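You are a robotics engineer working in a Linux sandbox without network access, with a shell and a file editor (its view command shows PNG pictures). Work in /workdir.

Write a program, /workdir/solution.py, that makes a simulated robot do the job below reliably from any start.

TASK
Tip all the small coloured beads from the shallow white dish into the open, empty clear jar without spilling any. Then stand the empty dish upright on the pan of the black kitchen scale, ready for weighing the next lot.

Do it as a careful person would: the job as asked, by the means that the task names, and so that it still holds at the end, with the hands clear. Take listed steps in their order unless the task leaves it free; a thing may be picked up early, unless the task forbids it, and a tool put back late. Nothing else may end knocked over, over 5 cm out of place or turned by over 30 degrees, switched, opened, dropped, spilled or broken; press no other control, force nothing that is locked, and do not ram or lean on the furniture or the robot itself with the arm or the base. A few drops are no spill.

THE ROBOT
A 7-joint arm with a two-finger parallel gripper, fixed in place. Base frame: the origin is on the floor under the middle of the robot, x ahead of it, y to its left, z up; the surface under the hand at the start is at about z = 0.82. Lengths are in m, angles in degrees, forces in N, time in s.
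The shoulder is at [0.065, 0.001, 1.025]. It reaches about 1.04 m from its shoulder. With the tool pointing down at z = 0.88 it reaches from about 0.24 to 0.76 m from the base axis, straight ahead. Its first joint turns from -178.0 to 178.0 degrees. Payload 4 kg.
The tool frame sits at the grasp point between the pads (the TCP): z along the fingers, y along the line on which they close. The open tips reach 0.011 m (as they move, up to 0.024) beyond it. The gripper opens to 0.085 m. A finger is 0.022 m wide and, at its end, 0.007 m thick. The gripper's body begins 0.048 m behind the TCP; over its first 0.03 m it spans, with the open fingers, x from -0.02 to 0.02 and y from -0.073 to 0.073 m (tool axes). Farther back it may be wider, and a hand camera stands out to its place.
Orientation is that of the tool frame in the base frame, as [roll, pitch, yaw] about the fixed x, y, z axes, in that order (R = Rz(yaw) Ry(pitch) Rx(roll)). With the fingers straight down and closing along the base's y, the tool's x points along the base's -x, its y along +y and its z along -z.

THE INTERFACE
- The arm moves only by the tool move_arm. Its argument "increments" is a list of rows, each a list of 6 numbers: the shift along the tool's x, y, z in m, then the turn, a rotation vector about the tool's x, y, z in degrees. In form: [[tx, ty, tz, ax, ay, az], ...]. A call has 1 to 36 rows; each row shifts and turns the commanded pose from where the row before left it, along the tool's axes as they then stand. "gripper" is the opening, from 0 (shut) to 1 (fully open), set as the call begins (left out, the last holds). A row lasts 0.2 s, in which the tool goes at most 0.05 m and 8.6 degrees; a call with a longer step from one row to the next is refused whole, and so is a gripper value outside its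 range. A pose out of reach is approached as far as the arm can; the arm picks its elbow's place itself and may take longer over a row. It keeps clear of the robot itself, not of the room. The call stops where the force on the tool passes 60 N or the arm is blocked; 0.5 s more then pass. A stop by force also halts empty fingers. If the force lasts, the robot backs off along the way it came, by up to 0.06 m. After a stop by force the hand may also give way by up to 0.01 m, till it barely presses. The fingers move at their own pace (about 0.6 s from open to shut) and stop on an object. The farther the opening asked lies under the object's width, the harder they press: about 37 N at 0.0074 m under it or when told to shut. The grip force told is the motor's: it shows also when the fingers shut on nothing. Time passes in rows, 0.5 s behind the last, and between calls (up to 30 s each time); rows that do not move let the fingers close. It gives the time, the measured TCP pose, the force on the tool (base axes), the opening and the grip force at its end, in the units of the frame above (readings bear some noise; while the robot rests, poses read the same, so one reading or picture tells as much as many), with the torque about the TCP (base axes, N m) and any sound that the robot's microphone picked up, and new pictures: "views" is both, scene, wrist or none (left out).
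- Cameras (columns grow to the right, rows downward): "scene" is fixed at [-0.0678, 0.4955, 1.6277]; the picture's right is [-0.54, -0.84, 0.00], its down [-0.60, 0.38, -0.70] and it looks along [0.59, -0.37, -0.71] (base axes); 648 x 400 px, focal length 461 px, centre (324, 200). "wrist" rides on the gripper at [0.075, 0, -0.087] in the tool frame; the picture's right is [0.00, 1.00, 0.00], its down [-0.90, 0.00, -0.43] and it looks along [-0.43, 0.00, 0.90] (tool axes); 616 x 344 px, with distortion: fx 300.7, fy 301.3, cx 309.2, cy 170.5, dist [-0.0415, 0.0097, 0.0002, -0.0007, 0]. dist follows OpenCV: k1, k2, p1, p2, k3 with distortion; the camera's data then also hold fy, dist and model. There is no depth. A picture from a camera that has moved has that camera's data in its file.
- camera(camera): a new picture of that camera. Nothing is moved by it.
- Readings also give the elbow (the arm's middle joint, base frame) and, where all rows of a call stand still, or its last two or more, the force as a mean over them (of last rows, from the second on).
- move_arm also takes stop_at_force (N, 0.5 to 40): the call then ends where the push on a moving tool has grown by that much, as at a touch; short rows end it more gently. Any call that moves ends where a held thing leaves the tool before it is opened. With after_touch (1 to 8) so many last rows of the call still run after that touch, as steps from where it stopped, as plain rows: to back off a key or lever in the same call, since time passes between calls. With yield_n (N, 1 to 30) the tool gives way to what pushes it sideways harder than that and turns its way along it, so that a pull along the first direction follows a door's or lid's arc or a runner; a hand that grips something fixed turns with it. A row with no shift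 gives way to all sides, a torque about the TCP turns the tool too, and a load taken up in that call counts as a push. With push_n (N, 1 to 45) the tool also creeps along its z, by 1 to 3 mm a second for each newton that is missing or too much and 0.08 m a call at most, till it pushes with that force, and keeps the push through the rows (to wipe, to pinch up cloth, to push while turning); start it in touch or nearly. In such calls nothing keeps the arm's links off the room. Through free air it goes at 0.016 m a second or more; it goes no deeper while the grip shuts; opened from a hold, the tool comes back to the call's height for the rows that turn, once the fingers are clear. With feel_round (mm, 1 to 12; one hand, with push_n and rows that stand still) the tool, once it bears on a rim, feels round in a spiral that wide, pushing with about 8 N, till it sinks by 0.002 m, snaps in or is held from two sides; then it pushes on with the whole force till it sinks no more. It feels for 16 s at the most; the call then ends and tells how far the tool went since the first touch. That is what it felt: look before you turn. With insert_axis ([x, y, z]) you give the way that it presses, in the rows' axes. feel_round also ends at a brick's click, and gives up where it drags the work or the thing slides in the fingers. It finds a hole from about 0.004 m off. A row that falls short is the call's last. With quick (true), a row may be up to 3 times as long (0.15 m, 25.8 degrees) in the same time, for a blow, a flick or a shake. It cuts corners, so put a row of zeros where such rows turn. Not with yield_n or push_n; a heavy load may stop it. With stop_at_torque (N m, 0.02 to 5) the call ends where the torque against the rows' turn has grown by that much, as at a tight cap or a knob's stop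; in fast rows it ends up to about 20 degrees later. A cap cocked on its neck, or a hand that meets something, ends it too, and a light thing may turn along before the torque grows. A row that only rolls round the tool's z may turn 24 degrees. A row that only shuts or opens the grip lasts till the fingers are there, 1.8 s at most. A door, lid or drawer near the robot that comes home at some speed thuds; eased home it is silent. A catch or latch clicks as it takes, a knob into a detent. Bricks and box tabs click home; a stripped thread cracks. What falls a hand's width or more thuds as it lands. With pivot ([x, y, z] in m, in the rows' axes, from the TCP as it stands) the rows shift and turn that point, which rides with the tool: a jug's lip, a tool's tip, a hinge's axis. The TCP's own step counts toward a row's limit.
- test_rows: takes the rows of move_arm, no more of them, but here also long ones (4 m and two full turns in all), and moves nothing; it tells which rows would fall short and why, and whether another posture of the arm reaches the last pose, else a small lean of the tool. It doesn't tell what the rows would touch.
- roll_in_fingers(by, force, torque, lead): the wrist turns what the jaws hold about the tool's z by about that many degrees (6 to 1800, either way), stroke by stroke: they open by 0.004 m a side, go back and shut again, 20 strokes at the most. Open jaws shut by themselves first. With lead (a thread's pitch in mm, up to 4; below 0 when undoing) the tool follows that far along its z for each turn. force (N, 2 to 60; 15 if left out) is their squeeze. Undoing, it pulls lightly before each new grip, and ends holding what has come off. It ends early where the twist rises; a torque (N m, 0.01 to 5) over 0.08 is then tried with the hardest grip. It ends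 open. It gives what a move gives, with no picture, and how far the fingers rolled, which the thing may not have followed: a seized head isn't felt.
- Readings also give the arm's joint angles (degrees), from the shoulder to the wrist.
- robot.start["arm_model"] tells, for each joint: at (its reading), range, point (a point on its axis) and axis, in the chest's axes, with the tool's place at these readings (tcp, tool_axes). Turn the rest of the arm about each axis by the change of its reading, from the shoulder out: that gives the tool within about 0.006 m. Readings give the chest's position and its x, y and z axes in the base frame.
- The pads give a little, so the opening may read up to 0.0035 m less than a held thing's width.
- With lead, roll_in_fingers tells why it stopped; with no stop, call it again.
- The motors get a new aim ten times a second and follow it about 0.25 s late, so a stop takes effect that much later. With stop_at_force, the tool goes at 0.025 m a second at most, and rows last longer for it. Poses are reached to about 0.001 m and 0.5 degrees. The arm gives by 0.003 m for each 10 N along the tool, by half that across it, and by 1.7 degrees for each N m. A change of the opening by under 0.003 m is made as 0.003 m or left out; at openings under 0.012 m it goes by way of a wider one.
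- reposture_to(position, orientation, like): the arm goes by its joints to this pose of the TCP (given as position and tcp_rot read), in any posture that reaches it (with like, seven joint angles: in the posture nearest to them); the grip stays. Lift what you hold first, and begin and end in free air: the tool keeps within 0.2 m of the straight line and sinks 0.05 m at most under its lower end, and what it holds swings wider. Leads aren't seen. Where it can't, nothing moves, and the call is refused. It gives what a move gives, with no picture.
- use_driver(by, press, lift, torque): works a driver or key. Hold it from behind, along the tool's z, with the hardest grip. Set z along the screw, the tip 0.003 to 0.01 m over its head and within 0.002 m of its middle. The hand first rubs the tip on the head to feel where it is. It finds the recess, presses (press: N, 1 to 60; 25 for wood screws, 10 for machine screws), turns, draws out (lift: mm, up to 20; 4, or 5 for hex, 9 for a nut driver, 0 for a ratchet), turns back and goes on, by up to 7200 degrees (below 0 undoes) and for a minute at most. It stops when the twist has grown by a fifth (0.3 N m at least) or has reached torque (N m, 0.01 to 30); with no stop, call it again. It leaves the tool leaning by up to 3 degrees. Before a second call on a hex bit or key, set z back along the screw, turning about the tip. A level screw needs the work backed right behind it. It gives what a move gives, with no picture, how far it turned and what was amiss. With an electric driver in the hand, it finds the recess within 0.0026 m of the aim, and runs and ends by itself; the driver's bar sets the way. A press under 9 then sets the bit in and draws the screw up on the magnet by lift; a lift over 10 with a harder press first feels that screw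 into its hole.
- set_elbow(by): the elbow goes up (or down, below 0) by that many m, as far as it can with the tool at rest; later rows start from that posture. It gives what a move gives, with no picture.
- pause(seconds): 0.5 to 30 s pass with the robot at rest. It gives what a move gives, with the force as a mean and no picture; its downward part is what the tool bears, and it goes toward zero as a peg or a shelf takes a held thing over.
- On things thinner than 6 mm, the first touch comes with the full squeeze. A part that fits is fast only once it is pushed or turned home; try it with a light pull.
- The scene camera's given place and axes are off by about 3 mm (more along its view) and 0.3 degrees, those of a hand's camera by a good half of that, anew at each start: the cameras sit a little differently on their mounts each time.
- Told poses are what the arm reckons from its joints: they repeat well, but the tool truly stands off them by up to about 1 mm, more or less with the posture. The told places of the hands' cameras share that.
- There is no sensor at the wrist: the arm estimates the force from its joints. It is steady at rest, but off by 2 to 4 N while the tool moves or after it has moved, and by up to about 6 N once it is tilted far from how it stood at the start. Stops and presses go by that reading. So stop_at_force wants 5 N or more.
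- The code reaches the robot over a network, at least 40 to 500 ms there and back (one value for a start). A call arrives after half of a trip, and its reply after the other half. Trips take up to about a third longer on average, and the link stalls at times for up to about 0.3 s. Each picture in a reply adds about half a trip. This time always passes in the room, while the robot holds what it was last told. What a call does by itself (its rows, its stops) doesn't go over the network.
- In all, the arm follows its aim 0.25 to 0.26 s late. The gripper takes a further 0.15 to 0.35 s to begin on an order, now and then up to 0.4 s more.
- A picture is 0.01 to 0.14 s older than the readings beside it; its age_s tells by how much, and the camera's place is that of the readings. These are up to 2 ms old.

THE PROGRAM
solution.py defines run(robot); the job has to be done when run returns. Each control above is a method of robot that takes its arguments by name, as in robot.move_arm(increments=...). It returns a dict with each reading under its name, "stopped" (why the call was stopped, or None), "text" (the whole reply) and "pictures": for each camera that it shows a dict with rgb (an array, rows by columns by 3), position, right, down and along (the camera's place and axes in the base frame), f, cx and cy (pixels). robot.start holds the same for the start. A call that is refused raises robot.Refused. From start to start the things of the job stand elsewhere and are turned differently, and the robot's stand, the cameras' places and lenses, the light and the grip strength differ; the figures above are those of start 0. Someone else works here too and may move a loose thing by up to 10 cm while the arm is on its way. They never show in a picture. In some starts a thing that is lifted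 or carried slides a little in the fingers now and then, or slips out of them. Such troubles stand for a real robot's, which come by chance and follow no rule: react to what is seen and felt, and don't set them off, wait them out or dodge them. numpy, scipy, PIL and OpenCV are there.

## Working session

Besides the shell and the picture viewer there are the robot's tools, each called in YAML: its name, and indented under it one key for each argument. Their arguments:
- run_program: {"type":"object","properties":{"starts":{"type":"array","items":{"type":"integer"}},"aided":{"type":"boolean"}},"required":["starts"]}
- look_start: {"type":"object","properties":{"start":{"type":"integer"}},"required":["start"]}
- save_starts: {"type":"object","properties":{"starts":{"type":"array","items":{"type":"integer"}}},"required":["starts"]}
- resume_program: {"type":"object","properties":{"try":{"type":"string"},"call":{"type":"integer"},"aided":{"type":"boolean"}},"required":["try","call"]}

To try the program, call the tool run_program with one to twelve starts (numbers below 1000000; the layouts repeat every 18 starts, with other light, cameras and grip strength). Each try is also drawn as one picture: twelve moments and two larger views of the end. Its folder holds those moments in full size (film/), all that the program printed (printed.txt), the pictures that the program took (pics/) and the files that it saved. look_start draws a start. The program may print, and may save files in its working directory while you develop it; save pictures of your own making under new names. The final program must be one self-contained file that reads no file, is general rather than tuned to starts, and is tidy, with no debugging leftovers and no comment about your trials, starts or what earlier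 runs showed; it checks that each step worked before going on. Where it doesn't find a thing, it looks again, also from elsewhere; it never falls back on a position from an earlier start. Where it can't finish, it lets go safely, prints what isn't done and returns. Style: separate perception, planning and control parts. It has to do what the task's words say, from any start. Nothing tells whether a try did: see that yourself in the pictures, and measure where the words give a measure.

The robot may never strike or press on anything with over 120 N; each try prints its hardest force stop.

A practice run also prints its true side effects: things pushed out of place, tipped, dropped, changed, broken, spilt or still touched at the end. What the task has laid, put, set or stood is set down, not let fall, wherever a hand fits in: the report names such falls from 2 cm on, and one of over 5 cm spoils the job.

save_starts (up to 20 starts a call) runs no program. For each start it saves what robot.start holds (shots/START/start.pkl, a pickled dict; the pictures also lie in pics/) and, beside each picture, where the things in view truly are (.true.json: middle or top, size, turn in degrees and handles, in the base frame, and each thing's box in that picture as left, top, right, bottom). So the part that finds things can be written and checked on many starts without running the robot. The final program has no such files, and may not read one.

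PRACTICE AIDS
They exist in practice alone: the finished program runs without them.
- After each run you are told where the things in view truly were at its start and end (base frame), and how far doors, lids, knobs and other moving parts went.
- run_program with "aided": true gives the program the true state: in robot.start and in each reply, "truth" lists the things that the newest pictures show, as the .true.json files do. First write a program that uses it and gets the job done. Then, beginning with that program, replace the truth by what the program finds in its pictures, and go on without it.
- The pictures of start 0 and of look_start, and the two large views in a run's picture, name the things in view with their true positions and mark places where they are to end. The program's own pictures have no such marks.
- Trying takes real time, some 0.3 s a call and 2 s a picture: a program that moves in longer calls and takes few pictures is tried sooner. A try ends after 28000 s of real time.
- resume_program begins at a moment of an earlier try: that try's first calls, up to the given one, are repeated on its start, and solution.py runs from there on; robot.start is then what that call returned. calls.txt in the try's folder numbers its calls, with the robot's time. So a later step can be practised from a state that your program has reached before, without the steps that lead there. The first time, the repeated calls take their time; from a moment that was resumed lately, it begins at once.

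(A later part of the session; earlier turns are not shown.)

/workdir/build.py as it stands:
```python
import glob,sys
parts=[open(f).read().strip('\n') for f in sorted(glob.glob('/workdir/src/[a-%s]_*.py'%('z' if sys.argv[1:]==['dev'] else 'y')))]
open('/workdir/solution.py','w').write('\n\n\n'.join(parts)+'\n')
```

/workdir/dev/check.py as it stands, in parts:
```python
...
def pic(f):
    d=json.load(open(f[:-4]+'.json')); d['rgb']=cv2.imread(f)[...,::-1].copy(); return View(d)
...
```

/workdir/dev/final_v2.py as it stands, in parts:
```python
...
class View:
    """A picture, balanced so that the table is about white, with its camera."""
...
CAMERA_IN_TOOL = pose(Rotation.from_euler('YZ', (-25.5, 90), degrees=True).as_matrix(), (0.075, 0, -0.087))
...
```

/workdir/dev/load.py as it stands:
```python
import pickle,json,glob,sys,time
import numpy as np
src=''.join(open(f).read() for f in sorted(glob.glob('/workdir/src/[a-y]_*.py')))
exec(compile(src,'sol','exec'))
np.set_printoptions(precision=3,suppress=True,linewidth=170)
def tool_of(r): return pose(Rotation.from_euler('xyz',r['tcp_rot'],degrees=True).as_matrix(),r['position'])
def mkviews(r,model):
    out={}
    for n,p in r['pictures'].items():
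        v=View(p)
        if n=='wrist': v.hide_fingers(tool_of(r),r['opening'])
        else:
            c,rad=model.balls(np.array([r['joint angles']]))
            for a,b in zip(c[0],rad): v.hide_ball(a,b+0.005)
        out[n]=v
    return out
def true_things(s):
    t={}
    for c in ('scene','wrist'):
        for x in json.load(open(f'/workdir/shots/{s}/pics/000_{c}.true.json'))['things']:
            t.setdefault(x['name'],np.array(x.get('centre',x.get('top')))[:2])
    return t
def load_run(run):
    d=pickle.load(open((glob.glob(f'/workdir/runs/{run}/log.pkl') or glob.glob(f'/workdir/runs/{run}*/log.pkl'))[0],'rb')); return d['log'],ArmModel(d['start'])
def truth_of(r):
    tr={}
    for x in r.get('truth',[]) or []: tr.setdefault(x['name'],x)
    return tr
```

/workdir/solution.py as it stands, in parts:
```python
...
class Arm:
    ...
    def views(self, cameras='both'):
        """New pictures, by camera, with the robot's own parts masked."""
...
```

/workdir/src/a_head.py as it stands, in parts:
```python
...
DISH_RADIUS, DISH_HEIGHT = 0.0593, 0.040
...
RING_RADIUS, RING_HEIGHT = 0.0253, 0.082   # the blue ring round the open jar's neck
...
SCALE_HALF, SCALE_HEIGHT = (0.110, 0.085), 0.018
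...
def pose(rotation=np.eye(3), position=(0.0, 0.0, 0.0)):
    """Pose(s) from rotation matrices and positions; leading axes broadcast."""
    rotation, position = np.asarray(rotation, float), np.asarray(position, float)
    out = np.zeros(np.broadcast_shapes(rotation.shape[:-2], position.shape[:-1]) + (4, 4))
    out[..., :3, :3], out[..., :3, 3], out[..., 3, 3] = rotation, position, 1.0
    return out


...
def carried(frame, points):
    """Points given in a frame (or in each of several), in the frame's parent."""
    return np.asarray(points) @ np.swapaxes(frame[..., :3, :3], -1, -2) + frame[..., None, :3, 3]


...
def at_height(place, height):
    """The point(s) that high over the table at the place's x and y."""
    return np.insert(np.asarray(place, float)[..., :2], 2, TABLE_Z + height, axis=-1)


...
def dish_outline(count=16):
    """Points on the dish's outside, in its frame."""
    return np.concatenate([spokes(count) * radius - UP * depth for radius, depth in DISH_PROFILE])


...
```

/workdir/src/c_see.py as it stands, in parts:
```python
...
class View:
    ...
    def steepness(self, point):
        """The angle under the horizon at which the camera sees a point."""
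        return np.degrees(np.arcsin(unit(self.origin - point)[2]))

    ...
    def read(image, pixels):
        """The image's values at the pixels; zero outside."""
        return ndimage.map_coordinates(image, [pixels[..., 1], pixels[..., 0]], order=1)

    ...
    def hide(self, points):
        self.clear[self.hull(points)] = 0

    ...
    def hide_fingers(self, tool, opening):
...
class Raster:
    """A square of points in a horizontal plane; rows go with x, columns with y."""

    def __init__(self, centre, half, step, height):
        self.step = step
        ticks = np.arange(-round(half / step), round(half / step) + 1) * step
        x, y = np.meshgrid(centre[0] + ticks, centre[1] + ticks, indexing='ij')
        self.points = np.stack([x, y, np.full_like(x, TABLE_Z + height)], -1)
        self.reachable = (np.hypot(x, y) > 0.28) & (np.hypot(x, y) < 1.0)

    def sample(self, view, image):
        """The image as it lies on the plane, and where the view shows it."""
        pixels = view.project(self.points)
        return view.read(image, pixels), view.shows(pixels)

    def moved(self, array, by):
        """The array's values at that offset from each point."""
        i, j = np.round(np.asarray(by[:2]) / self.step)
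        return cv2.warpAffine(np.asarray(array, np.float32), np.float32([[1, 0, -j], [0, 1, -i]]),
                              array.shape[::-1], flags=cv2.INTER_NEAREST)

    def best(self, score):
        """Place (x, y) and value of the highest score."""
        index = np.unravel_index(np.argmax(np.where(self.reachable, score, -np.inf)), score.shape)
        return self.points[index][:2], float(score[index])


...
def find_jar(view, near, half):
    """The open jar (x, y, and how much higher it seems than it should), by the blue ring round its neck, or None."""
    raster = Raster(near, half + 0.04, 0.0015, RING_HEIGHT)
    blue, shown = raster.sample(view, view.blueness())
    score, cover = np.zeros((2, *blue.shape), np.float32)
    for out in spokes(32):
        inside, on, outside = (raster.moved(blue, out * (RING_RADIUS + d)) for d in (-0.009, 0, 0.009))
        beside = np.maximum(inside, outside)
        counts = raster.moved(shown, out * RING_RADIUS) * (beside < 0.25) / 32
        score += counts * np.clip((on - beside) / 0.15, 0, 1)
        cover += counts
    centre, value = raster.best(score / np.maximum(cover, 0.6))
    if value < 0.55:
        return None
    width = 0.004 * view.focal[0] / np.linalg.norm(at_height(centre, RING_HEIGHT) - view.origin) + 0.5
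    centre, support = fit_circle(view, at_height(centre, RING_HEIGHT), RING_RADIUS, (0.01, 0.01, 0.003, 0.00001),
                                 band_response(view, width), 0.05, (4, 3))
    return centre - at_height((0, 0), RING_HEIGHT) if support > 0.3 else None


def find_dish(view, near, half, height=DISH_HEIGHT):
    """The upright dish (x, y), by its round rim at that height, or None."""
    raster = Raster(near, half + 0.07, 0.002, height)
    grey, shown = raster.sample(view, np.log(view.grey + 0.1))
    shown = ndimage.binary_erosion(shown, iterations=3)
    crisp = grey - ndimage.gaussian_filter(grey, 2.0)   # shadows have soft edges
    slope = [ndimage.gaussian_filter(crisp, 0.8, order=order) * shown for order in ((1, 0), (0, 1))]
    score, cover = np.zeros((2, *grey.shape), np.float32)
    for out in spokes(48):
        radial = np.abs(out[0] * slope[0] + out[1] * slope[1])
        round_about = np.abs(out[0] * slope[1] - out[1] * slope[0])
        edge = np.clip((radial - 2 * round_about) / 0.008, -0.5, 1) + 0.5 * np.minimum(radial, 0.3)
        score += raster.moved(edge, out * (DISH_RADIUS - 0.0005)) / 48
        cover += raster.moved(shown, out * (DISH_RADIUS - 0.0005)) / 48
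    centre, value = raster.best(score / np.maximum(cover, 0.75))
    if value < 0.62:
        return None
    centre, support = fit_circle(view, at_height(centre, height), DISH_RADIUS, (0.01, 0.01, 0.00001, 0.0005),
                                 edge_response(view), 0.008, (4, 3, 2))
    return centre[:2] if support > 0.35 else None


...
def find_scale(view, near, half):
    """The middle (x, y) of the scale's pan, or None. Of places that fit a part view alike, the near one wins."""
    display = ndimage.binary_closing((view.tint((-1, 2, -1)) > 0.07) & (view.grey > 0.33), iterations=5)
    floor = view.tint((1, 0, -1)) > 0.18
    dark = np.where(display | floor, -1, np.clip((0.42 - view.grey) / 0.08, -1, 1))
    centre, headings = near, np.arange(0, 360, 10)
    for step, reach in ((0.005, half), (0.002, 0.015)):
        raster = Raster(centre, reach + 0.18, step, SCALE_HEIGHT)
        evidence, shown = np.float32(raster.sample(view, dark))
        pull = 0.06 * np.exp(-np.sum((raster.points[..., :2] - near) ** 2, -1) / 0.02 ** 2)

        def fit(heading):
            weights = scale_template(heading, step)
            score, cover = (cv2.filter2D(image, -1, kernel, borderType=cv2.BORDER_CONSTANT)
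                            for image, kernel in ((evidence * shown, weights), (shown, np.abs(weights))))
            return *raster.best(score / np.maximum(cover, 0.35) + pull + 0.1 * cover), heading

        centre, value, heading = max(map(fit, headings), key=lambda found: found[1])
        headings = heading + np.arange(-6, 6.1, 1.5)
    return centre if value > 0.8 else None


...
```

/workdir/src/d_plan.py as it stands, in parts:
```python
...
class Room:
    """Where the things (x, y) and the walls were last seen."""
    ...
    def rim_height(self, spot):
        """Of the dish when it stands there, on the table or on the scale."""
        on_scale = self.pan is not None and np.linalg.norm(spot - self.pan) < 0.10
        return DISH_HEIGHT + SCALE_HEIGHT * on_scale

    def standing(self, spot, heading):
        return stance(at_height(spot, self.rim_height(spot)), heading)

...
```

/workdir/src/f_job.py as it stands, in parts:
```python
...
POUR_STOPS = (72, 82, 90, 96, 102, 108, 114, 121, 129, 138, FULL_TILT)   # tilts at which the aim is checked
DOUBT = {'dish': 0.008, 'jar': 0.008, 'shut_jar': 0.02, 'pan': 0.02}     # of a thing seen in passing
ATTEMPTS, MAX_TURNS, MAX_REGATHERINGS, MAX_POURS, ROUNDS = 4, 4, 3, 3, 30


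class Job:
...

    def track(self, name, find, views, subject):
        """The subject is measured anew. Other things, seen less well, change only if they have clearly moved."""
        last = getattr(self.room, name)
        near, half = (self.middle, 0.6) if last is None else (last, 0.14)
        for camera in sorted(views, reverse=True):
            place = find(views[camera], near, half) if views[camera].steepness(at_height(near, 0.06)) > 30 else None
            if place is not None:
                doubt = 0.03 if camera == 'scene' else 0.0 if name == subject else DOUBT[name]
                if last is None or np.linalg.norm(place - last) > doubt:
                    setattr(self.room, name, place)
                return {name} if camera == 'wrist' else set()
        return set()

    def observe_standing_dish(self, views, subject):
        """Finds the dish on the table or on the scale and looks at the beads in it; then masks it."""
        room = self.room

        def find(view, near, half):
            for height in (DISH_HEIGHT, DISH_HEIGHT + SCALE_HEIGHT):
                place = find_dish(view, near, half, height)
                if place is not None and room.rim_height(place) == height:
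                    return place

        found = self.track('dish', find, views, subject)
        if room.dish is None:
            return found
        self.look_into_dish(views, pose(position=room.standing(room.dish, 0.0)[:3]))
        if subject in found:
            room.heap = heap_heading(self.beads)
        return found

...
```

View /workdir/m.png

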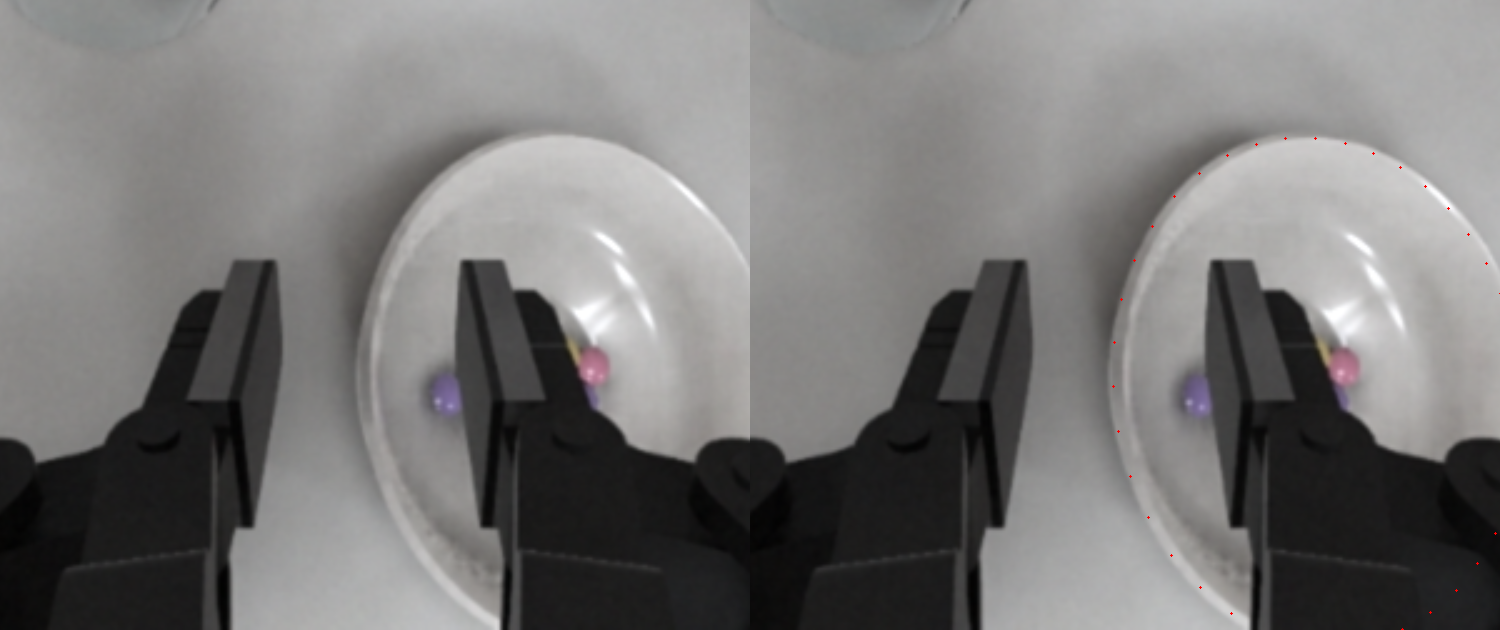

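```bash
cd /workdir && python - <<'E'
def sub(f,a,b):
    s=open(f).read(); assert s.count(a)==1,(f,a,s.count(a)); open(f,'w').write(s.replace(a,b))
f='src/c_see.py'
sub(f,'''    """A square of points in a horizontal plane; rows go with x, columns with y."""

    def __init__(self, centre, half, step, height):
        self.step = step
        ticks = np.arange(-round(half / step), round(half / step) + 1) * step
''','''    """A square of points to search in a horizontal plane, and a margin round it; rows go with x, columns with y."""

    def __init__(self, centre, half, step, height, margin=0.0):
        self.step, count = step, round((half + margin) / step)
        ticks = np.arange(-count, count + 1) * step
''')
sub(f,'''        self.reachable = (np.hypot(x, y) > 0.28) & (np.hypot(x, y) < 1.0)
''','''        within_reach = (np.hypot(x, y) > 0.28) & (np.hypot(x, y) < 1.0)
        self.searched = within_reach & np.outer(np.abs(ticks) <= half, np.abs(ticks) <= half)
''')
sub(f,'np.where(self.reachable, score','np.where(self.searched, score')
sub(f,'Raster(near, half + 0.04, 0.0015, RING_HEIGHT)','Raster(near, half, 0.0015, RING_HEIGHT, margin=0.04)')
sub(f,'Raster(near, half + 0.07, 0.002, height)','Raster(near, half, 0.002, height, margin=0.07)')
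sub(f,'Raster(centre, reach + 0.18, step, SCALE_HEIGHT)','Raster(centre, reach, step, SCALE_HEIGHT, margin=0.18)')
E
cat > dev/false.py <<'E'
exec(open('/workdir/dev/load.py').read())
import warnings; warnings.simplefilter('ignore')
from multiprocessing import Pool
cv2.setNumThreads(1)
def one(run):
    L,M=load_run(run); out=[]
    for i,e in enumerate(L):
        room=Room(**e['room']); r=e['reply']
        if e['by']=='tip' and i%3 or room.pan is None or room.jar is None: continue
        V=mkviews(r,M); tr=truth_of(r)
        def test(name,find):
            last=getattr(room,name)
            if last is None: return
            for cam,v in V.items():
                p=find(v,last,0.14) if v.steepness(at_height(last,0.06))>30 else None
                out.append((run,i,e['by'],name,cam,None if p is None else float(np.linalg.norm(p-last))))
        if e['grip'] is None:
            if room.dish is None: continue
            def fd(view,near,half):
                for h in (DISH_HEIGHT,DISH_HEIGHT+SCALE_HEIGHT):
                    p=find_dish(view,near,half,h)
                    if p is not None and room.rim_height(p)==h: return p
            test('dish',fd); d=pose(position=room.standing(room.dish,0.0)[:3])
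        else: d=tool_of(r)@np.linalg.inv(e['grip'])
        for v in V.values(): v.hide(carried(d,1.03*dish_outline(32)))
        for name,find in (('jar',find_jar),('shut_jar',find_shut_jar),('pan',find_scale)): test(name,find)
    return out
runs=[x.split('/')[-1] for a in ('017','018','020','021','027') for x in sorted(glob.glob(f'/workdir/runs/{a}_*'))]
with Pool(2) as p: R=sum(p.map(one,runs,1),[])
pickle.dump(R,open('/workdir/dev/false.pkl','wb'))
E
time OMP_NUM_THREADS=1 OPENBLAS_NUM_THREADS=1 python dev/false.py; python - <<'E'
import pickle,numpy as np
R=pickle.load(open('/workdir/dev/false.pkl','rb'))
for name in ('dish','jar','shut_jar','pan'):
    for cam in ('wrist','scene'):
        a=[x for x in R if x[3]==name and x[4]==cam]; d=np.array([x[5] for x in a if x[5] is not None])*1000
        print(name,cam,len(a),'found',len(d),'pcts',np.round(np.percentile(d,[50,90,99,100]),1),[(x[0],x[1],x[2],round(1000*x[5])) for x in a if x[5] and x[5]>(0.03 if cam=='scene' else 0.008 if name in('dish','jar') else 0.02)][:12])
print('dish not found at grasp',[x[:2] for x in R if x[2]=='grasp' and x[3]=='dish' and x[4]=='wrist' and x[5] is None])
E
```

```text
dish wrist 235 found 205 pcts [ 1.3  2.9  4.6 10.3] [('018_start9913', 1, 'look_at', 10)]
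dish scene 235 found 186 pcts [ 5.3 14.  15.9 26.9] []
jar wrist 594 found 258 pcts [2.4 5.1 7.8 8.9] [('018_start9913', 2, 'grasp', 9), ('027_start554662', 27, 'look_at', 9)]
jar scene 490 found 391 pcts [ 5.9 11.3 16.9 19.2] []
shut_jar wrist 594 found 146 pcts [ 3.   6.7 11.5 13.4] []
shut_jar scene 490 found 388 pcts [ 6.  12.4 15.  16.2] []
pan wrist 594 found 164 pcts [ 4.2  9.  12.6 17.5] []
pan scene 490 found 426 pcts [ 7.2 14.  20.6 46.1] [('020_start19805', 21, 'tip', 46)]
dish not found at grasp []
real	2m18.855s
user	4m26.127s
sys	0m1.304s
```

```bash
cd /workdir && cat > dev/pan4.py <<'E'
import sys,warnings; warnings.simplefilter('ignore')
exec(open('/workdir/dev/check.py').read().split('rows=[]')[0])
L,M=load_run('027_start554662'); e=L[3]; run='/workdir/runs/026_start554662'
print(e['by'],e['reply']['position'],e['reply']['opening'],{k:v for k,v in e['room'].items() if k!='walls'})
def picd(f):
    d=json.load(open(f[:-4]+'.json')); d['rgb']=cv2.imread(f)[...,::-1].copy(); return d
for version in ('old','new'):
    if version=='old': keep=dict(globals()); exec(open('/workdir/dev/final_v2.py').read())
    else: exec(src)
    rng=np.random.default_rng(0)
    for k in range(8):
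        r=dict(e['reply']); r['pictures']={c:picd(f'{run}/pics/013_{c}.png') for c in ('wrist','scene')}
        w=View(r['pictures']['wrist']); tool=pose(w.axes.T,w.origin)@np.linalg.inv(CAMERA_IN_TOOL); r['position']=tool[:3,3]; r['tcp_rot']=Rotation.from_matrix(tool[:3,:3]).as_euler('xyz',degrees=True)
        V=mkviews(r,M); room=Room(**e['room']); s=''
        for name,find in (('dish',find_dish),('jar',find_jar),('shut_jar',find_shut_jar)):
            last=getattr(room,name).copy(); last[:2]+=rng.normal(0,0.001,2)
            for c,v in V.items():
                p=find(v,last,0.14); s+=f' {name}/{c} '+('-' if p is None else '%.0f'%(1000*np.linalg.norm(p-last)))
            if name=='dish':
                for v in V.values(): v.hide(carried(pose(position=room.standing(room.dish,0.0)[:3]),1.03*dish_outline(32)))
        print(version,s)
E
python dev/pan4.py
```

```text
grasp [0.2863, 0.3837, 0.9054] 0.0304 {'dish': array([0.254, 0.316]), 'heap': np.float64(-113.83520633536665), 'jar': array([0.408, 0.363, 0.001]), 'pan': array([0.52 , 0.117]), 'shut_jar': array([0.336, 0.542]), 'bottle': array([0.826, 0.059])}Traceback (most recent call last):
  File "/workdir/dev/pan4.py", line 12, in <module>
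    r=dict(e['reply']); r['pictures']={c:picd(f'{run}/pics/013_{c}.png') for c in ('wrist','scene')}
                                         ~~~~^^^^^^^^^^^^^^^^^^^^^^^^^^^
  File "/workdir/dev/pan4.py", line 6, in picd
    d=json.load(open(f[:-4]+'.json')); d['rgb']=cv2.imread(f)[...,::-1].copy(); return d
                ~~~~^^^^^^^^^^^^^^^^
FileNotFoundError: [Errno 2] No such file or directory: '<function run at 0x7fb6613f0c20>/pics/013_wrist.json'
```

```bash
cd /workdir && sed -i "s/run='\/workdir/RUN='\/workdir/; s/{run}\/pics/{RUN}\/pics/" dev/pan4.py && python dev/pan4.py
```

```text
grasp [0.2863, 0.3837, 0.9054] 0.0304 {'dish': array([0.254, 0.316]), 'heap': np.float64(-113.83520633536665), 'jar': array([0.408, 0.363, 0.001]), 'pan': array([0.52 , 0.117]), 'shut_jar': array([0.336, 0.542]), 'bottle': array([0.826, 0.059])}
old  dish/wrist 2 dish/scene 5 jar/wrist - jar/scene - shut_jar/wrist - shut_jar/scene -
old  dish/wrist 6 dish/scene 6 jar/wrist - jar/scene - shut_jar/wrist - shut_jar/scene -
old  dish/wrist 3 dish/scene 3 jar/wrist - jar/scene - shut_jar/wrist - shut_jar/scene -
old  dish/wrist 6 dish/scene 5 jar/wrist - jar/scene - shut_jar/wrist - shut_jar/scene -
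old  dish/wrist 3 dish/scene 5 jar/wrist - jar/scene - shut_jar/wrist - shut_jar/scene -
old  dish/wrist 4 dish/scene 3 jar/wrist - jar/scene - shut_jar/wrist - shut_jar/scene -
old  dish/wrist 2 dish/scene 3 jar/wrist - jar/scene - shut_jar/wrist - shut_jar/scene -
old  dish/wrist 2 dish/scene 6 jar/wrist - jar/scene - shut_jar/wrist - shut_jar/scene -
new  dish/wrist 2 dish/scene 5 jar/wrist - jar/scene - shut_jar/wrist - shut_jar/scene -
new  dish/wrist 6 dish/scene 6 jar/wrist - jar/scene - shut_jar/wrist - shut_jar/scene -
new  dish/wrist 3 dish/scene 3 jar/wrist - jar/scene - shut_jar/wrist - shut_jar/scene -
new  dish/wrist 6 dish/scene 5 jar/wrist - jar/scene - shut_jar/wrist - shut_jar/scene -
new  dish/wrist 3 dish/scene 5 jar/wrist - jar/scene - shut_jar/wrist - shut_jar/scene -
new  dish/wrist 4 dish/scene 3 jar/wrist - jar/scene - shut_jar/wrist - shut_jar/scene -
new  dish/wrist 2 dish/scene 3 jar/wrist - jar/scene - shut_jar/wrist - shut_jar/scene -
new  dish/wrist 2 dish/scene 6 jar/wrist - jar/scene - shut_jar/wrist - shut_jar/scene -
```

```bash
cd /workdir && cat > dev/pan5.py <<'E'
import sys,warnings; warnings.simplefilter('ignore')
exec(open('/workdir/dev/check.py').read().split('rows=[]')[0])
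exec(src.replace("    return centre[:2] if support > 0.35 else None","    LOG.append((value,support)); return centre[:2] if support > 0.35 else None")); LOG=[]
rng=np.random.default_rng(0)
for k in range(24):
    v=pic('/workdir/runs/026_start554662/pics/013_wrist.png'); v.origin+=rng.uniform(-5e-4,5e-4,3); tool=pose(v.axes.T,v.origin)@np.linalg.inv(CAMERA_IN_TOOL); v.hide_fingers(tool,0.0305)
    find_dish(v,np.array([0.254,0.316])+rng.normal(0,0.001,2),0.14)
print(np.round(np.array(LOG).T,2)); LOG=[]
for run_ in [x.split('/')[-1] for a in ('017','018','020','021','027') for x in sorted(glob.glob(f'/workdir/runs/{a}_*'))]:
    L,M=load_run(run_)
    for e in L:
        if e['by']=='grasp' and e['reply']['opening']<0.04:
            find_dish(mkviews(e['reply'],M)['wrist'],e['room']['dish'],0.14)
a=np.array(LOG); print(len(a),np.round(np.sort(a[:,0]),2),np.round(np.sort(a[:,1]),2))
E
python dev/pan5.py
```

```text
[[0.79 0.81 0.78 0.85 0.79 0.81 0.81 0.8  0.81 0.79 0.83 0.8  0.8  0.81 0.78 0.76 0.77 0.79 0.81 0.8  0.79 0.81 0.82 0.81]
 [0.56 0.42 0.47 0.42 0.51 0.41 0.42 0.48 0.53 0.48 0.5  0.47 0.4  0.51 0.42 0.44 0.48 0.49 0.54 0.42 0.44 0.51 0.51 0.51]]
52 [0.79 0.79 0.8  0.8  0.81 0.82 0.83 0.83 0.83 0.84 0.84 0.85 0.85 0.85 0.85 0.85 0.86 0.86 0.86 0.86 0.86 0.86 0.87 0.87 0.87 0.87 0.87 0.87 0.88 0.88 0.88 0.88 0.88
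 0.88 0.88 0.88 0.88 0.88 0.88 0.89 0.89 0.9  0.91 0.91 0.91 0.91 0.91 0.92 0.93 0.93 0.94 0.94] [0.43 0.46 0.46 0.47 0.49 0.51 0.52 0.52 0.53 0.53 0.53 0.53 0.53 0.54 0.54 0.54 0.57 0.57 0.57 0.57 0.58 0.58 0.58 0.59 0.6  0.61 0.61 0.61 0.62 0.62 0.62 0.64 0.64
 0.64 0.66 0.67 0.67 0.67 0.68 0.68 0.68 0.68 0.69 0.69 0.69 0.69 0.7  0.7  0.7  0.7  0.7  0.71]
```

```bash
cd /workdir && python - <<'E'
def sub(f,a,b):
    s=open(f).read(); assert s.count(a)==1,(f,a,s.count(a)); open(f,'w').write(s.replace(a,b))
sub('src/c_see.py','return centre[:2] if support > 0.35 else None','return centre[:2] if support > 0.3 else None')
s=open('src/f_job.py').read(); a=s.index('    def track('); b=s.index('    def observe_standing_dish')
s=s[:a]+'''    def track(self, name, find, views, subject):
        """Updates a thing's place; gives its name if the hand's camera found it.

        The subject is measured anew. Other things, seen less well, change only if they have clearly moved,
        and by a long way only if the scene camera does not see them where they were.
        """
        last = getattr(self.room, name)
        near, half = (self.middle, 0.6) if last is None else (last, 0.14)

        def seen_by(camera):
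            usable = camera in views and views[camera].steepness(at_height(near, 0.06)) > 30
            return find(views[camera], near, half) if usable else None

        place, found, doubt = seen_by('wrist'), {name}, 0.0 if name == subject else DOUBT[name]
        if place is None or name != subject and last is not None and np.linalg.norm(place - last) > SCENE_DOUBT:
            rough = seen_by('scene')
            if place is None or rough is not None and np.linalg.norm(rough - last) < np.linalg.norm(rough - place):
                place, found, doubt = rough, set(), SCENE_DOUBT
        if place is not None and (last is None or np.linalg.norm(place - last) > doubt):
            setattr(self.room, name, place)
        return found

'''+s[b:]
open('src/f_job.py','w').write(s)
sub('src/f_job.py','''# of a thing seen in passing
''','''# of a thing seen in passing
SCENE_DOUBT = 0.03                                                       # of what the scene camera finds
''')
E
python build.py; awk 'length>120{print FNR": "length": "$0}' solution.py; cat dev/exp4.py; python dev/pan2.py 2>&1 | grep -v "Warn\|self.axes" | head -7
```

```text
# fake troubles, chosen by the layout (told by the true place of the dish)
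_MODES = MODES
_ob2 = Job.observe
_fake = dict(n=0, on=None, done=False)
def _fobs(self, *a, **k):
    by = _sys._getframe(1).f_code.co_name
    if 'mode' not in _fake:
        _fake['mode'] = None
    F = _fake
    if F['mode'] is None and self.room.dish is not None:
        F['mode'] = min(_MODES, key=lambda m: np.linalg.norm(self.room.dish - m[0]))[1:]; _say('  FAKE', F['mode'])
    if F['mode'] is None or F['done']: return _ob2(self, *a, **k)
    name, off, until, count = F['mode']; off = np.array(off)
    if name == 'slip':
        if by == until:
            F['n'] += 1
            if F['n'] == count:
                F['done'] = True; arm = self.arm
                arm.go(GENTLE, shifted(arm.aim, off[0] * UP)); arm.set_opening(0.016); arm.go(GENTLE, shifted(arm.aim, 0.04 * UP)); arm.set_opening(0.0)
        return _ob2(self, *a, **k)
    if by == until:
        F['n'] += 1
        if F['n'] == count:
            F['done'] = True; _say('  FAKE ends'); return _ob2(self, *a, **k)
    if F['on'] is not None: setattr(self.room, name, F['on'])
    out = _ob2(self, *a, **k)
    p = getattr(self.room, name)
    if p is not None and self.surveyed:
        F['on'] = p; q = p.copy(); q[:2] += off; setattr(self.room, name, q)
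        if until == 'never' and by == 'grasp':
            F['n'] += 1; F['done'] = F['n'] == 2
    return out
Job.observe = _fobs
061 [ 0.024 21.23 ] [0.528 0.091] [0.518 0.092] 0.4803750514984131
063 [ 0.023 20.7  ] None [0.517 0.093] 0.4922759532928467
067 [ 0.023 18.583] [0.521 0.098] [0.518 0.094] 0.4691352844238281
071 [ 0.024 19.344] [0.528 0.091] [0.518 0.092] 0.4724562168121338
073 [ 0.023 19.281] None [0.517 0.093] 0.45563817024230957
114 [ 0.027 34.746] None [0.518 0.092] 0.4633514881134033
116 [ 0.024 35.863] [0.529 0.102] [0.517 0.093] 0.4748704433441162
```

```bash
cd /workdir && grep -n "^MODES" -A6 runs/019_start18000/solution.py | cut -c1-400 | head -12; python build.py dev; cat >> solution.py <<'E'
MODES = [((0.371,0.343),'pan',(-0.07,0.07),'set_down',1), ((0.364,0.475),'pan',(-0.07,0.07),'set_down',2),
         ((0.346,0.293),'jar',(-0.09,0.0),'pour',1), ((0.251,0.436),'jar',(0.07,-0.06),'tip',1),
         ((0.467,0.015),'dish',(0.0,0.09),'grasp',1), ((0.546,0.429),'dish',(0.03,-0.06),'grasp',2)]
E
cat dev/exp4.py >> solution.py
```

```text
1358:MODES = [((0.371,0.343),'dish',(0.06,-0.07),'grasp',1), ((0.364,0.475),'dish',(-0.05,-0.06),'grasp',2),
1359-         ((0.346,0.293),'dish',(0.012,0.02),'never',0), ((0.251,0.436),'jar',(0.07,-0.06),'pour',1),
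1360-         ((0.467,0.015),'jar',(-0.03,-0.06),'tip',1), ((0.271,0.346),'pan',(-0.05,0.08),'set_down',1),
1361-         ((0.546,0.429),'pan',(0.0,0.07),'set_down',2), ((0.269,0.43),'slip',(0.01,),'lift',1)]
1362-
1363-# fake troubles, chosen by the layout (told by the true place of the dish)
1364-_MODES = MODES
```

run_program:
  starts: [18000,18001,18006,18007,18011,18014]
  aided: true

```text
start 18000: the program ran to its end; ended at 169 s after 65 calls; force stops 0; side effects: none; picture: runs/028_start18000/film.png
truly, at the start (base frame, m): sorting dish middle [0.371, 0.343, 0.841], turned 115.0 degrees; bead jar middle [0.555, 0.284, 0.869], turned -128.0 degrees; kitchen scale pan top [0.637, 0.071, 0.838], turned -45.0 degrees; jar lid middle [0.455, 0.497, 0.914], turned -45.0 degrees; bead jar middle [0.455, 0.497, 0.869], turned -45.0 degrees; jar lid middle [0.658, 0.304, 0.827], turned -45.0 degrees; kitchen scale middle [0.624, 0.059, 0.829], turned -45.0 degrees
truly, at the end (base frame, m): sorting dish middle [0.644, 0.061, 0.859], turned -177.0 degrees; bead jar middle [0.555, 0.284, 0.869], turned -128.0 degrees; kitchen scale pan top [0.637, 0.071, 0.838], turned -45.0 degrees; jar lid middle [0.658, 0.304, 0.827], turned -45.0 degrees; jar lid middle [0.455, 0.497, 0.914], turned -45.0 degrees; bead jar middle [0.455, 0.497, 0.869], turned -45.0 degrees; kitchen scale middle [0.624, 0.059, 0.829], turned -45.0 degrees; kitchen scale tare button middle [0.602, -0.041, 0.839], slid to -0.0 (shut 0.0, open 0.002); top craft chest drawer middle [0.532, 0.107, 0.696], slid to 0.0 (shut 0.0, open 0.373); spray bottle trigger middle [0.872, 0.033, 1.045], turned to -0.0 degrees (shut 0.0, open 20.0)
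truly, parts that move: top craft chest drawer slides from 0 (shut) to 373 (open) mm: 0 at the start, 0 to 0 on the way, 0 at the end; kitchen scale tare button slides from 0 (shut) to 2 (open) mm: -0 at the start, -0 to -0 on the way, -0 at the end; spray bottle trigger turns from 0 (shut) to 20 (open) degrees: -0 at the start, -0 to -0 on the way, -0 at the end; second craft chest drawer slides from 0 (shut) to 373 (open) mm: 0 at the start, 0 to 0 on the way, 0 at the end
Done: emptying the dish into the jar.
Done: standing the dish on the pan.
Done: making sure that no bead lies beside the jar.

start 18001: the program ran to its end; ended at 161 s after 67 calls; force stops 0; side effects: none; picture: runs/028_start18001/film.png
truly, at the start (base frame, m): sorting dish middle [0.364, 0.475, 0.841], turned 39.0 degrees; bead jar middle [0.35, 0.267, 0.869], turned 179.0 degrees; kitchen scale pan top [0.642, 0.147, 0.838], turned -45.0 degrees; kitchen scale tare button middle [0.607, 0.035, 0.839], slid to -0.0 (shut 0.0, open 0.002); kitchen scale middle [0.629, 0.135, 0.829], turned -45.0 degrees
truly, at the end (base frame, m): sorting dish middle [0.642, 0.153, 0.859], turned 44.0 degrees; bead jar middle [0.35, 0.267, 0.869], turned 179.0 degrees; kitchen scale pan top [0.642, 0.147, 0.838], turned -45.0 degrees; jar lid middle [0.459, 0.573, 0.914], turned -45.0 degrees; jar lid middle [0.622, 0.34, 0.827], turned -45.0 degrees; kitchen scale middle [0.629, 0.135, 0.829], turned -45.0 degrees; bead jar middle [0.459, 0.573, 0.869], turned -45.0 degrees; top craft chest drawer middle [0.496, 0.143, 0.696], slid to 0.0 (shut 0.0, open 0.373)
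truly, parts that move: kitchen scale tare button slides from 0 (shut) to 2 (open) mm: -0 at the start, -0 to -0 on the way, -0 at the end; top craft chest drawer slides from 0 (shut) to 373 (open) mm: 0 at the start, 0 to 0 on the way, 0 at the end; spray bottle trigger turns from 0 (shut) to 20 (open) degrees: -0 at the start, -0 to -0 on the way, -0 at the end; second craft chest drawer slides from 0 (shut) to 373 (open) mm: 0 at the start, 0 to 0 on the way, 0 at the end
Done: emptying the dish into the jar.
Done: standing the dish on the pan.
Done: making sure that no bead lies beside the jar.

start 18006: the program ran to its end; ended at 170 s after 65 calls; force stops 0; side effects: none; picture: runs/028_start18006/film.png
truly, at the start (base frame, m): sorting dish middle [0.346, 0.293, 0.841], turned 61.0 degrees; bead jar middle [0.523, 0.426, 0.869], turned 35.0 degrees; kitchen scale pan top [0.663, 0.169, 0.838], turned -45.0 degrees; jar lid middle [0.481, 0.594, 0.914], turned -45.0 degrees
truly, at the end (base frame, m): sorting dish middle [0.66, 0.167, 0.859], turned 9.0 degrees; bead jar middle [0.523, 0.426, 0.869], turned 35.0 degrees; kitchen scale pan top [0.663, 0.169, 0.838], turned -45.0 degrees; jar lid middle [0.481, 0.594, 0.914], turned -45.0 degrees; bead jar middle [0.481, 0.594, 0.869], turned -45.0 degrees; jar lid middle [0.657, 0.375, 0.827], turned -45.0 degrees; kitchen scale middle [0.65, 0.156, 0.829], turned -45.0 degrees; top craft chest drawer middle [0.531, 0.178, 0.696], slid to 0.0 (shut 0.0, open 0.373)
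truly, parts that move: top craft chest drawer slides from 0 (shut) to 373 (open) mm: 0 at the start, 0 to 0 on the way, 0 at the end; kitchen scale tare button slides from 0 (shut) to 2 (open) mm: -0 at the start, -0 to -0 on the way, -0 at the end; spray bottle trigger turns from 0 (shut) to 20 (open) degrees: -0 at the start, -0 to -0 on the way, -0 at the end
Done: emptying the dish into the jar.
Done: standing the dish on the pan.
Done: making sure that no bead lies beside the jar.

start 18007: the program ran to its end; ended at 191 s after 69 calls; force stops 0; side effects: none; picture: runs/028_start18007/film.png
truly, at the start (base frame, m): sorting dish middle [0.251, 0.436, 0.841], turned -92.0 degrees; bead jar middle [0.435, 0.34, 0.869], turned 81.0 degrees; kitchen scale pan top [0.597, 0.107, 0.838], turned -45.0 degrees; kitchen scale tare button middle [0.563, -0.005, 0.839], slid to -0.0 (shut 0.0, open 0.002); kitchen scale middle [0.585, 0.094, 0.829], turned -45.0 degrees
truly, at the end (base frame, m): sorting dish middle [0.596, 0.11, 0.859], turned 57.0 degrees; bead jar middle [0.435, 0.34, 0.869], turned 81.0 degrees; kitchen scale pan top [0.597, 0.107, 0.838], turned -45.0 degrees; jar lid middle [0.415, 0.533, 0.914], turned -45.0 degrees; bead jar middle [0.415, 0.533, 0.869], turned -45.0 degrees; jar lid middle [0.622, 0.41, 0.827], turned -45.0 degrees; kitchen scale middle [0.585, 0.094, 0.829], turned -45.0 degrees; top craft chest drawer middle [0.496, 0.214, 0.696], slid to 0.0 (shut 0.0, open 0.373)
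truly, parts that move: kitchen scale tare button slides from 0 (shut) to 2 (open) mm: -0 at the start, -0 to -0 on the way, -0 at the end; top craft chest drawer slides from 0 (shut) to 373 (open) mm: 0 at the start, 0 to 0 on the way, 0 at the end; second craft chest drawer slides from 0 (shut) to 373 (open) mm: 0 at the start, 0 to 0 on the way, 0 at the end; spray bottle trigger turns from 0 (shut) to 20 (open) degrees: -0 at the start, -0 to -0 on the way, -0 at the end
Done: emptying the dish into the jar.
Done: standing the dish on the pan.
Done: making sure that no bead lies beside the jar.

start 18011: the program ran to its end; ended at 179 s after 70 calls; force stops 0; side effects: none; picture: runs/028_start18011/film.png
truly, at the start (base frame, m): sorting dish middle [0.467, 0.015, 0.841], turned -9.0 degrees; bead jar middle [0.621, -0.061, 0.869], turned -179.0 degrees; kitchen scale pan top [0.448, -0.365, 0.838], turned -90.0 degrees; kitchen scale tare button middle [0.344, -0.42, 0.839], slid to -0.0 (shut 0.0, open 0.002); kitchen scale middle [0.43, -0.365, 0.829], turned -90.0 degrees; sponge middle [0.4, -0.52, 0.836]
truly, at the end (base frame, m): sorting dish middle [0.447, -0.364, 0.859], turned -49.0 degrees; bead jar middle [0.621, -0.061, 0.869], turned -179.0 degrees; kitchen scale pan top [0.448, -0.365, 0.838], turned -90.0 degrees; jar lid middle [0.62, 0.065, 0.914], turned -90.0 degrees; bead jar middle [0.62, 0.065, 0.869], turned -90.0 degrees; jar lid middle [0.68, -0.15, 0.827], turned -90.0 degrees; top craft chest drawer middle [0.452, -0.2, 0.696], slid to 0.0 (shut 0.0, open 0.373); kitchen scale middle [0.43, -0.365, 0.829], turned -90.0 degrees
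truly, parts that move: kitchen scale tare button slides from 0 (shut) to 2 (open) mm: -0 at the start, -0 to -0 on the way, -0 at the end; top craft chest drawer slides from 0 (shut) to 373 (open) mm: 0 at the start, 0 to 0 on the way, 0 at the end; second craft chest drawer slides from 0 (shut) to 373 (open) mm: 0 at the start, 0 to 0 on the way, 0 at the end; spray bottle trigger turns from 0 (shut) to 20 (open) degrees: -0 at the start, -0 to -0 on the way, -0 at the end
Trouble: things are not where they were.
Done: emptying the dish into the jar.
Done: standing the dish on the pan.
Done: making sure that no bead lies beside the jar.

start 18014: the program ran to its end; ended at 175 s after 74 calls; force stops 0; side effects: none; picture: runs/028_start18014/film.png
truly, at the start (base frame, m): sorting dish middle [0.546, 0.429, 0.841], turned 124.0 degrees; bead jar middle [0.45, 0.362, 0.869], turned -42.0 degrees; kitchen scale pan top [0.642, 0.133, 0.838], turned -45.0 degrees; kitchen scale tare button middle [0.607, 0.021, 0.839], slid to -0.0 (shut 0.0, open 0.002); kitchen scale middle [0.629, 0.12, 0.829], turned -45.0 degrees
truly, at the end (base frame, m): sorting dish middle [0.642, 0.134, 0.859], turned -8.0 degrees; bead jar middle [0.45, 0.362, 0.869], turned -42.0 degrees; kitchen scale pan top [0.642, 0.133, 0.838], turned -45.0 degrees; jar lid middle [0.459, 0.559, 0.914], turned -45.0 degrees; bead jar middle [0.459, 0.559, 0.869], turned -45.0 degrees; kitchen scale middle [0.629, 0.12, 0.829], turned -45.0 degrees; jar lid middle [0.728, 0.375, 0.827], turned -45.0 degrees; top craft chest drawer middle [0.602, 0.178, 0.696], slid to 0.0 (shut 0.0, open 0.373)
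truly, parts that move: kitchen scale tare button slides from 0 (shut) to 2 (open) mm: -0 at the start, -0 to -0 on the way, -0 at the end; top craft chest drawer slides from 0 (shut) to 373 (open) mm: 0 at the start, 0 to 0 on the way, 0 at the end; spray bottle trigger turns from 0 (shut) to 20 (open) degrees: -0 at the start, -0 to -0 on the way, -0 at the end; second craft chest drawer slides from 0 (shut) to 373 (open) mm: 0 at the start, 0 to 0 on the way, 0 at the end
Trouble: things are not where they were.
Done: emptying the dish into the jar.
Done: standing the dish on the pan.
Done: making sure that no bead lies beside the jar.
```

```bash
cd /workdir && python dev/check.py 028 2>&1 | grep -v "Warn\|self.axes"; for r in runs/028_*; do echo $r; grep -A2 "FAKE ends" $r/trace.txt | cut -c1-150; done
```

```text
028_start18000 25 pictures | ALL DONE 
028_start18001 26 pictures | ALL DONE 
028_start18006 26 pictures | ALL DONE 
028_start18007 27 pictures | ALL DONE 
028_start18011 27 pictures | Trouble: things are not where they were. ALL DONE 
028_start18014 28 pictures | Trouble: things are not where they were. ALL DONE 
runs/028_start18000
  FAKE ends
19 c48 t138 set_down JAR(2.9,-2.6) pan(8.0,-11.2) GRIP tilt 4.0 dg(1.5,3.8) op 4.7 err(0.5,-0.4,-2.7;-3.0) seat(20,25)
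  plan set the dish down  h -268  merit 2.94 n 20 [-22  23 -12  91 -32  61 133] from [-21  22 -17 100 -35  60 140]
runs/028_start18001
  FAKE ends
20 c50 t135 set_down jar(-0.6,0.8) PAN(-1.5,5.7) GRIP tilt 0.8 dg(0.9,0.8) op 6.7 err(0.2,-1.1,-2.4;-0.2) seat(22,28)
  plan set the dish down  h -55  merit 2.94 n 19 [ 34  39  -5  64  38  73 -48] from [ 44  40  -3  65  37  80 -64]
runs/028_start18006
  FAKE ends
 6 c19 t50 pour jar(-4.3,-2.9) pan[0.0,0.0] GRIP tilt 45.2 dg(0.8,0.2) op 7.5 err(-1.0,-0.8,1.1;0.2) seat(29,38) beads 2910 w31-2
 7 c20 t52 pour jar(-4.3,-2.9) pan[0.0,0.0] GRIP tilt 45.4 dg(0.3,0.2) op 7.5 err(-0.8,-0.7,1.2;0.4) seat(29,38) beads 2933 w31-2
runs/028_start18007
  FAKE ends
 7 c21 t59 tip jar(-3.4,-2.3) PAN(-0.7,1.9) GRIP tilt 62.1 dg(0.4,0.3) op 7.3 err(0.5,1.3,-1.3;3.1) seat(25,41) beads 2847 w31-3
 8 c23 t63 pour JAR(-3.4,-2.3) PAN(-0.7,1.9) GRIP tilt 44.9 dg(0.3,0.3) op 7.3 err(-0.3,1.8,-1.9;1.9) seat(26,41) beads 2897 w31-3
runs/028_start18011
  FAKE ends
 2 c8 t26 grasp DISH(1.3,0.0) JAR(2.0,1.7) pan(-0.1,1.6) beads 2125 w49+3
  RECOVER Trouble('things are not where they were')
runs/028_start18014
  FAKE ends
 3 c10 t29 grasp DISH(-0.3,1.1) jar(0.3,3.0) pan(-1.5,3.7) beads 2329 w36-1
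  RECOVER Trouble('things are not where they were')
```

View /workdir/m.png

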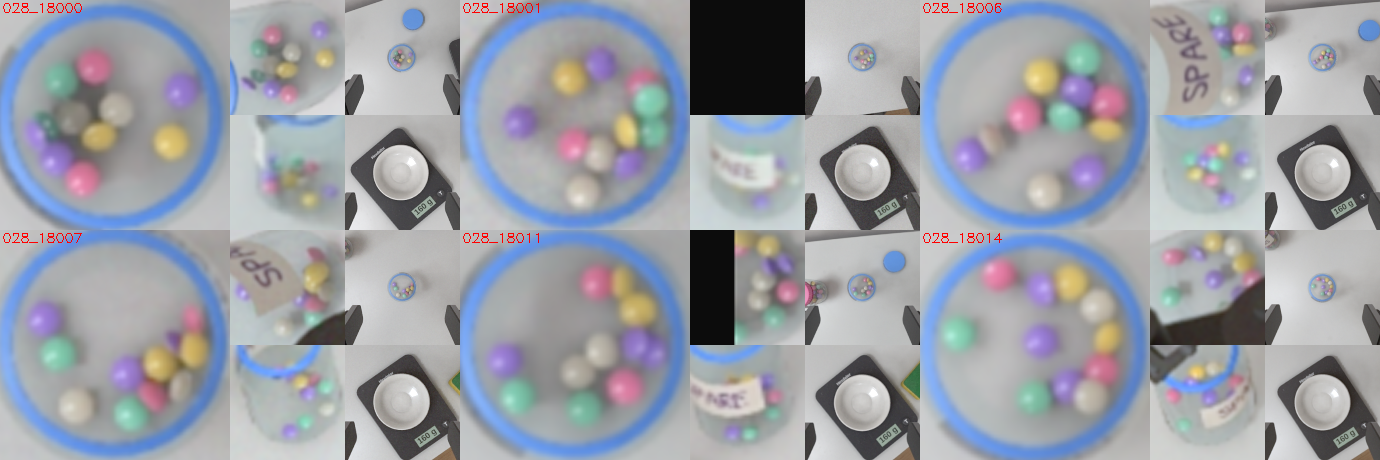

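```bash
cd /workdir && python build.py && cp solution.py dev/final_v3.py && grep -c "" solution.py && grep -n "open(\|pickle\|truth\|_say\|MODES" solution.py; awk 'length>120' solution.py; tail -22 solution.py; python -c "print([(s,s%18) for s in range(720012,720012+18*1201,1201)])"
```

```text
1321
                place = arm.aim[:3, 3]
                if place[2] < TABLE_Z + CARRY_HEIGHT:
                    arm.go(GENTLE, shifted(arm.aim, 0.04 * UP))
                    arm.go(STEADY, shifted(arm.aim, 0.08 * UP), gripper=1.0)
                arm.go(STEADY, pose(arm.aim[:3, :3], at_height(within(0.5, place), 0.33)), gripper=1.0)


def run(robot):
    job = Job(robot)
    for _ in range(ROUNDS):
        try:
            if job.advance():
                break
        except (Trouble, robot.Refused) as trouble:
            print(f'Trouble: {trouble}.')
            job.recover()
    else:
        job.recover()
    for done, what in ((job.emptied, 'emptying the dish into the jar'),
                       (job.on_pan, 'standing the dish on the pan'),
                       (job.unspilled, 'making sure that no bead lies beside the jar')):
        print(f'{"Done" if done else "Not done"}: {what}.')
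[(720012, 12), (721213, 7), (722414, 2), (723615, 15), (724816, 10), (726017, 5), (727218, 0), (728419, 13), (729620, 8), (730821, 3), (732022, 16), (733223, 11), (734424, 6), (735625, 1), (736826, 14), (738027, 9), (739228, 4), (740429, 17)]
```

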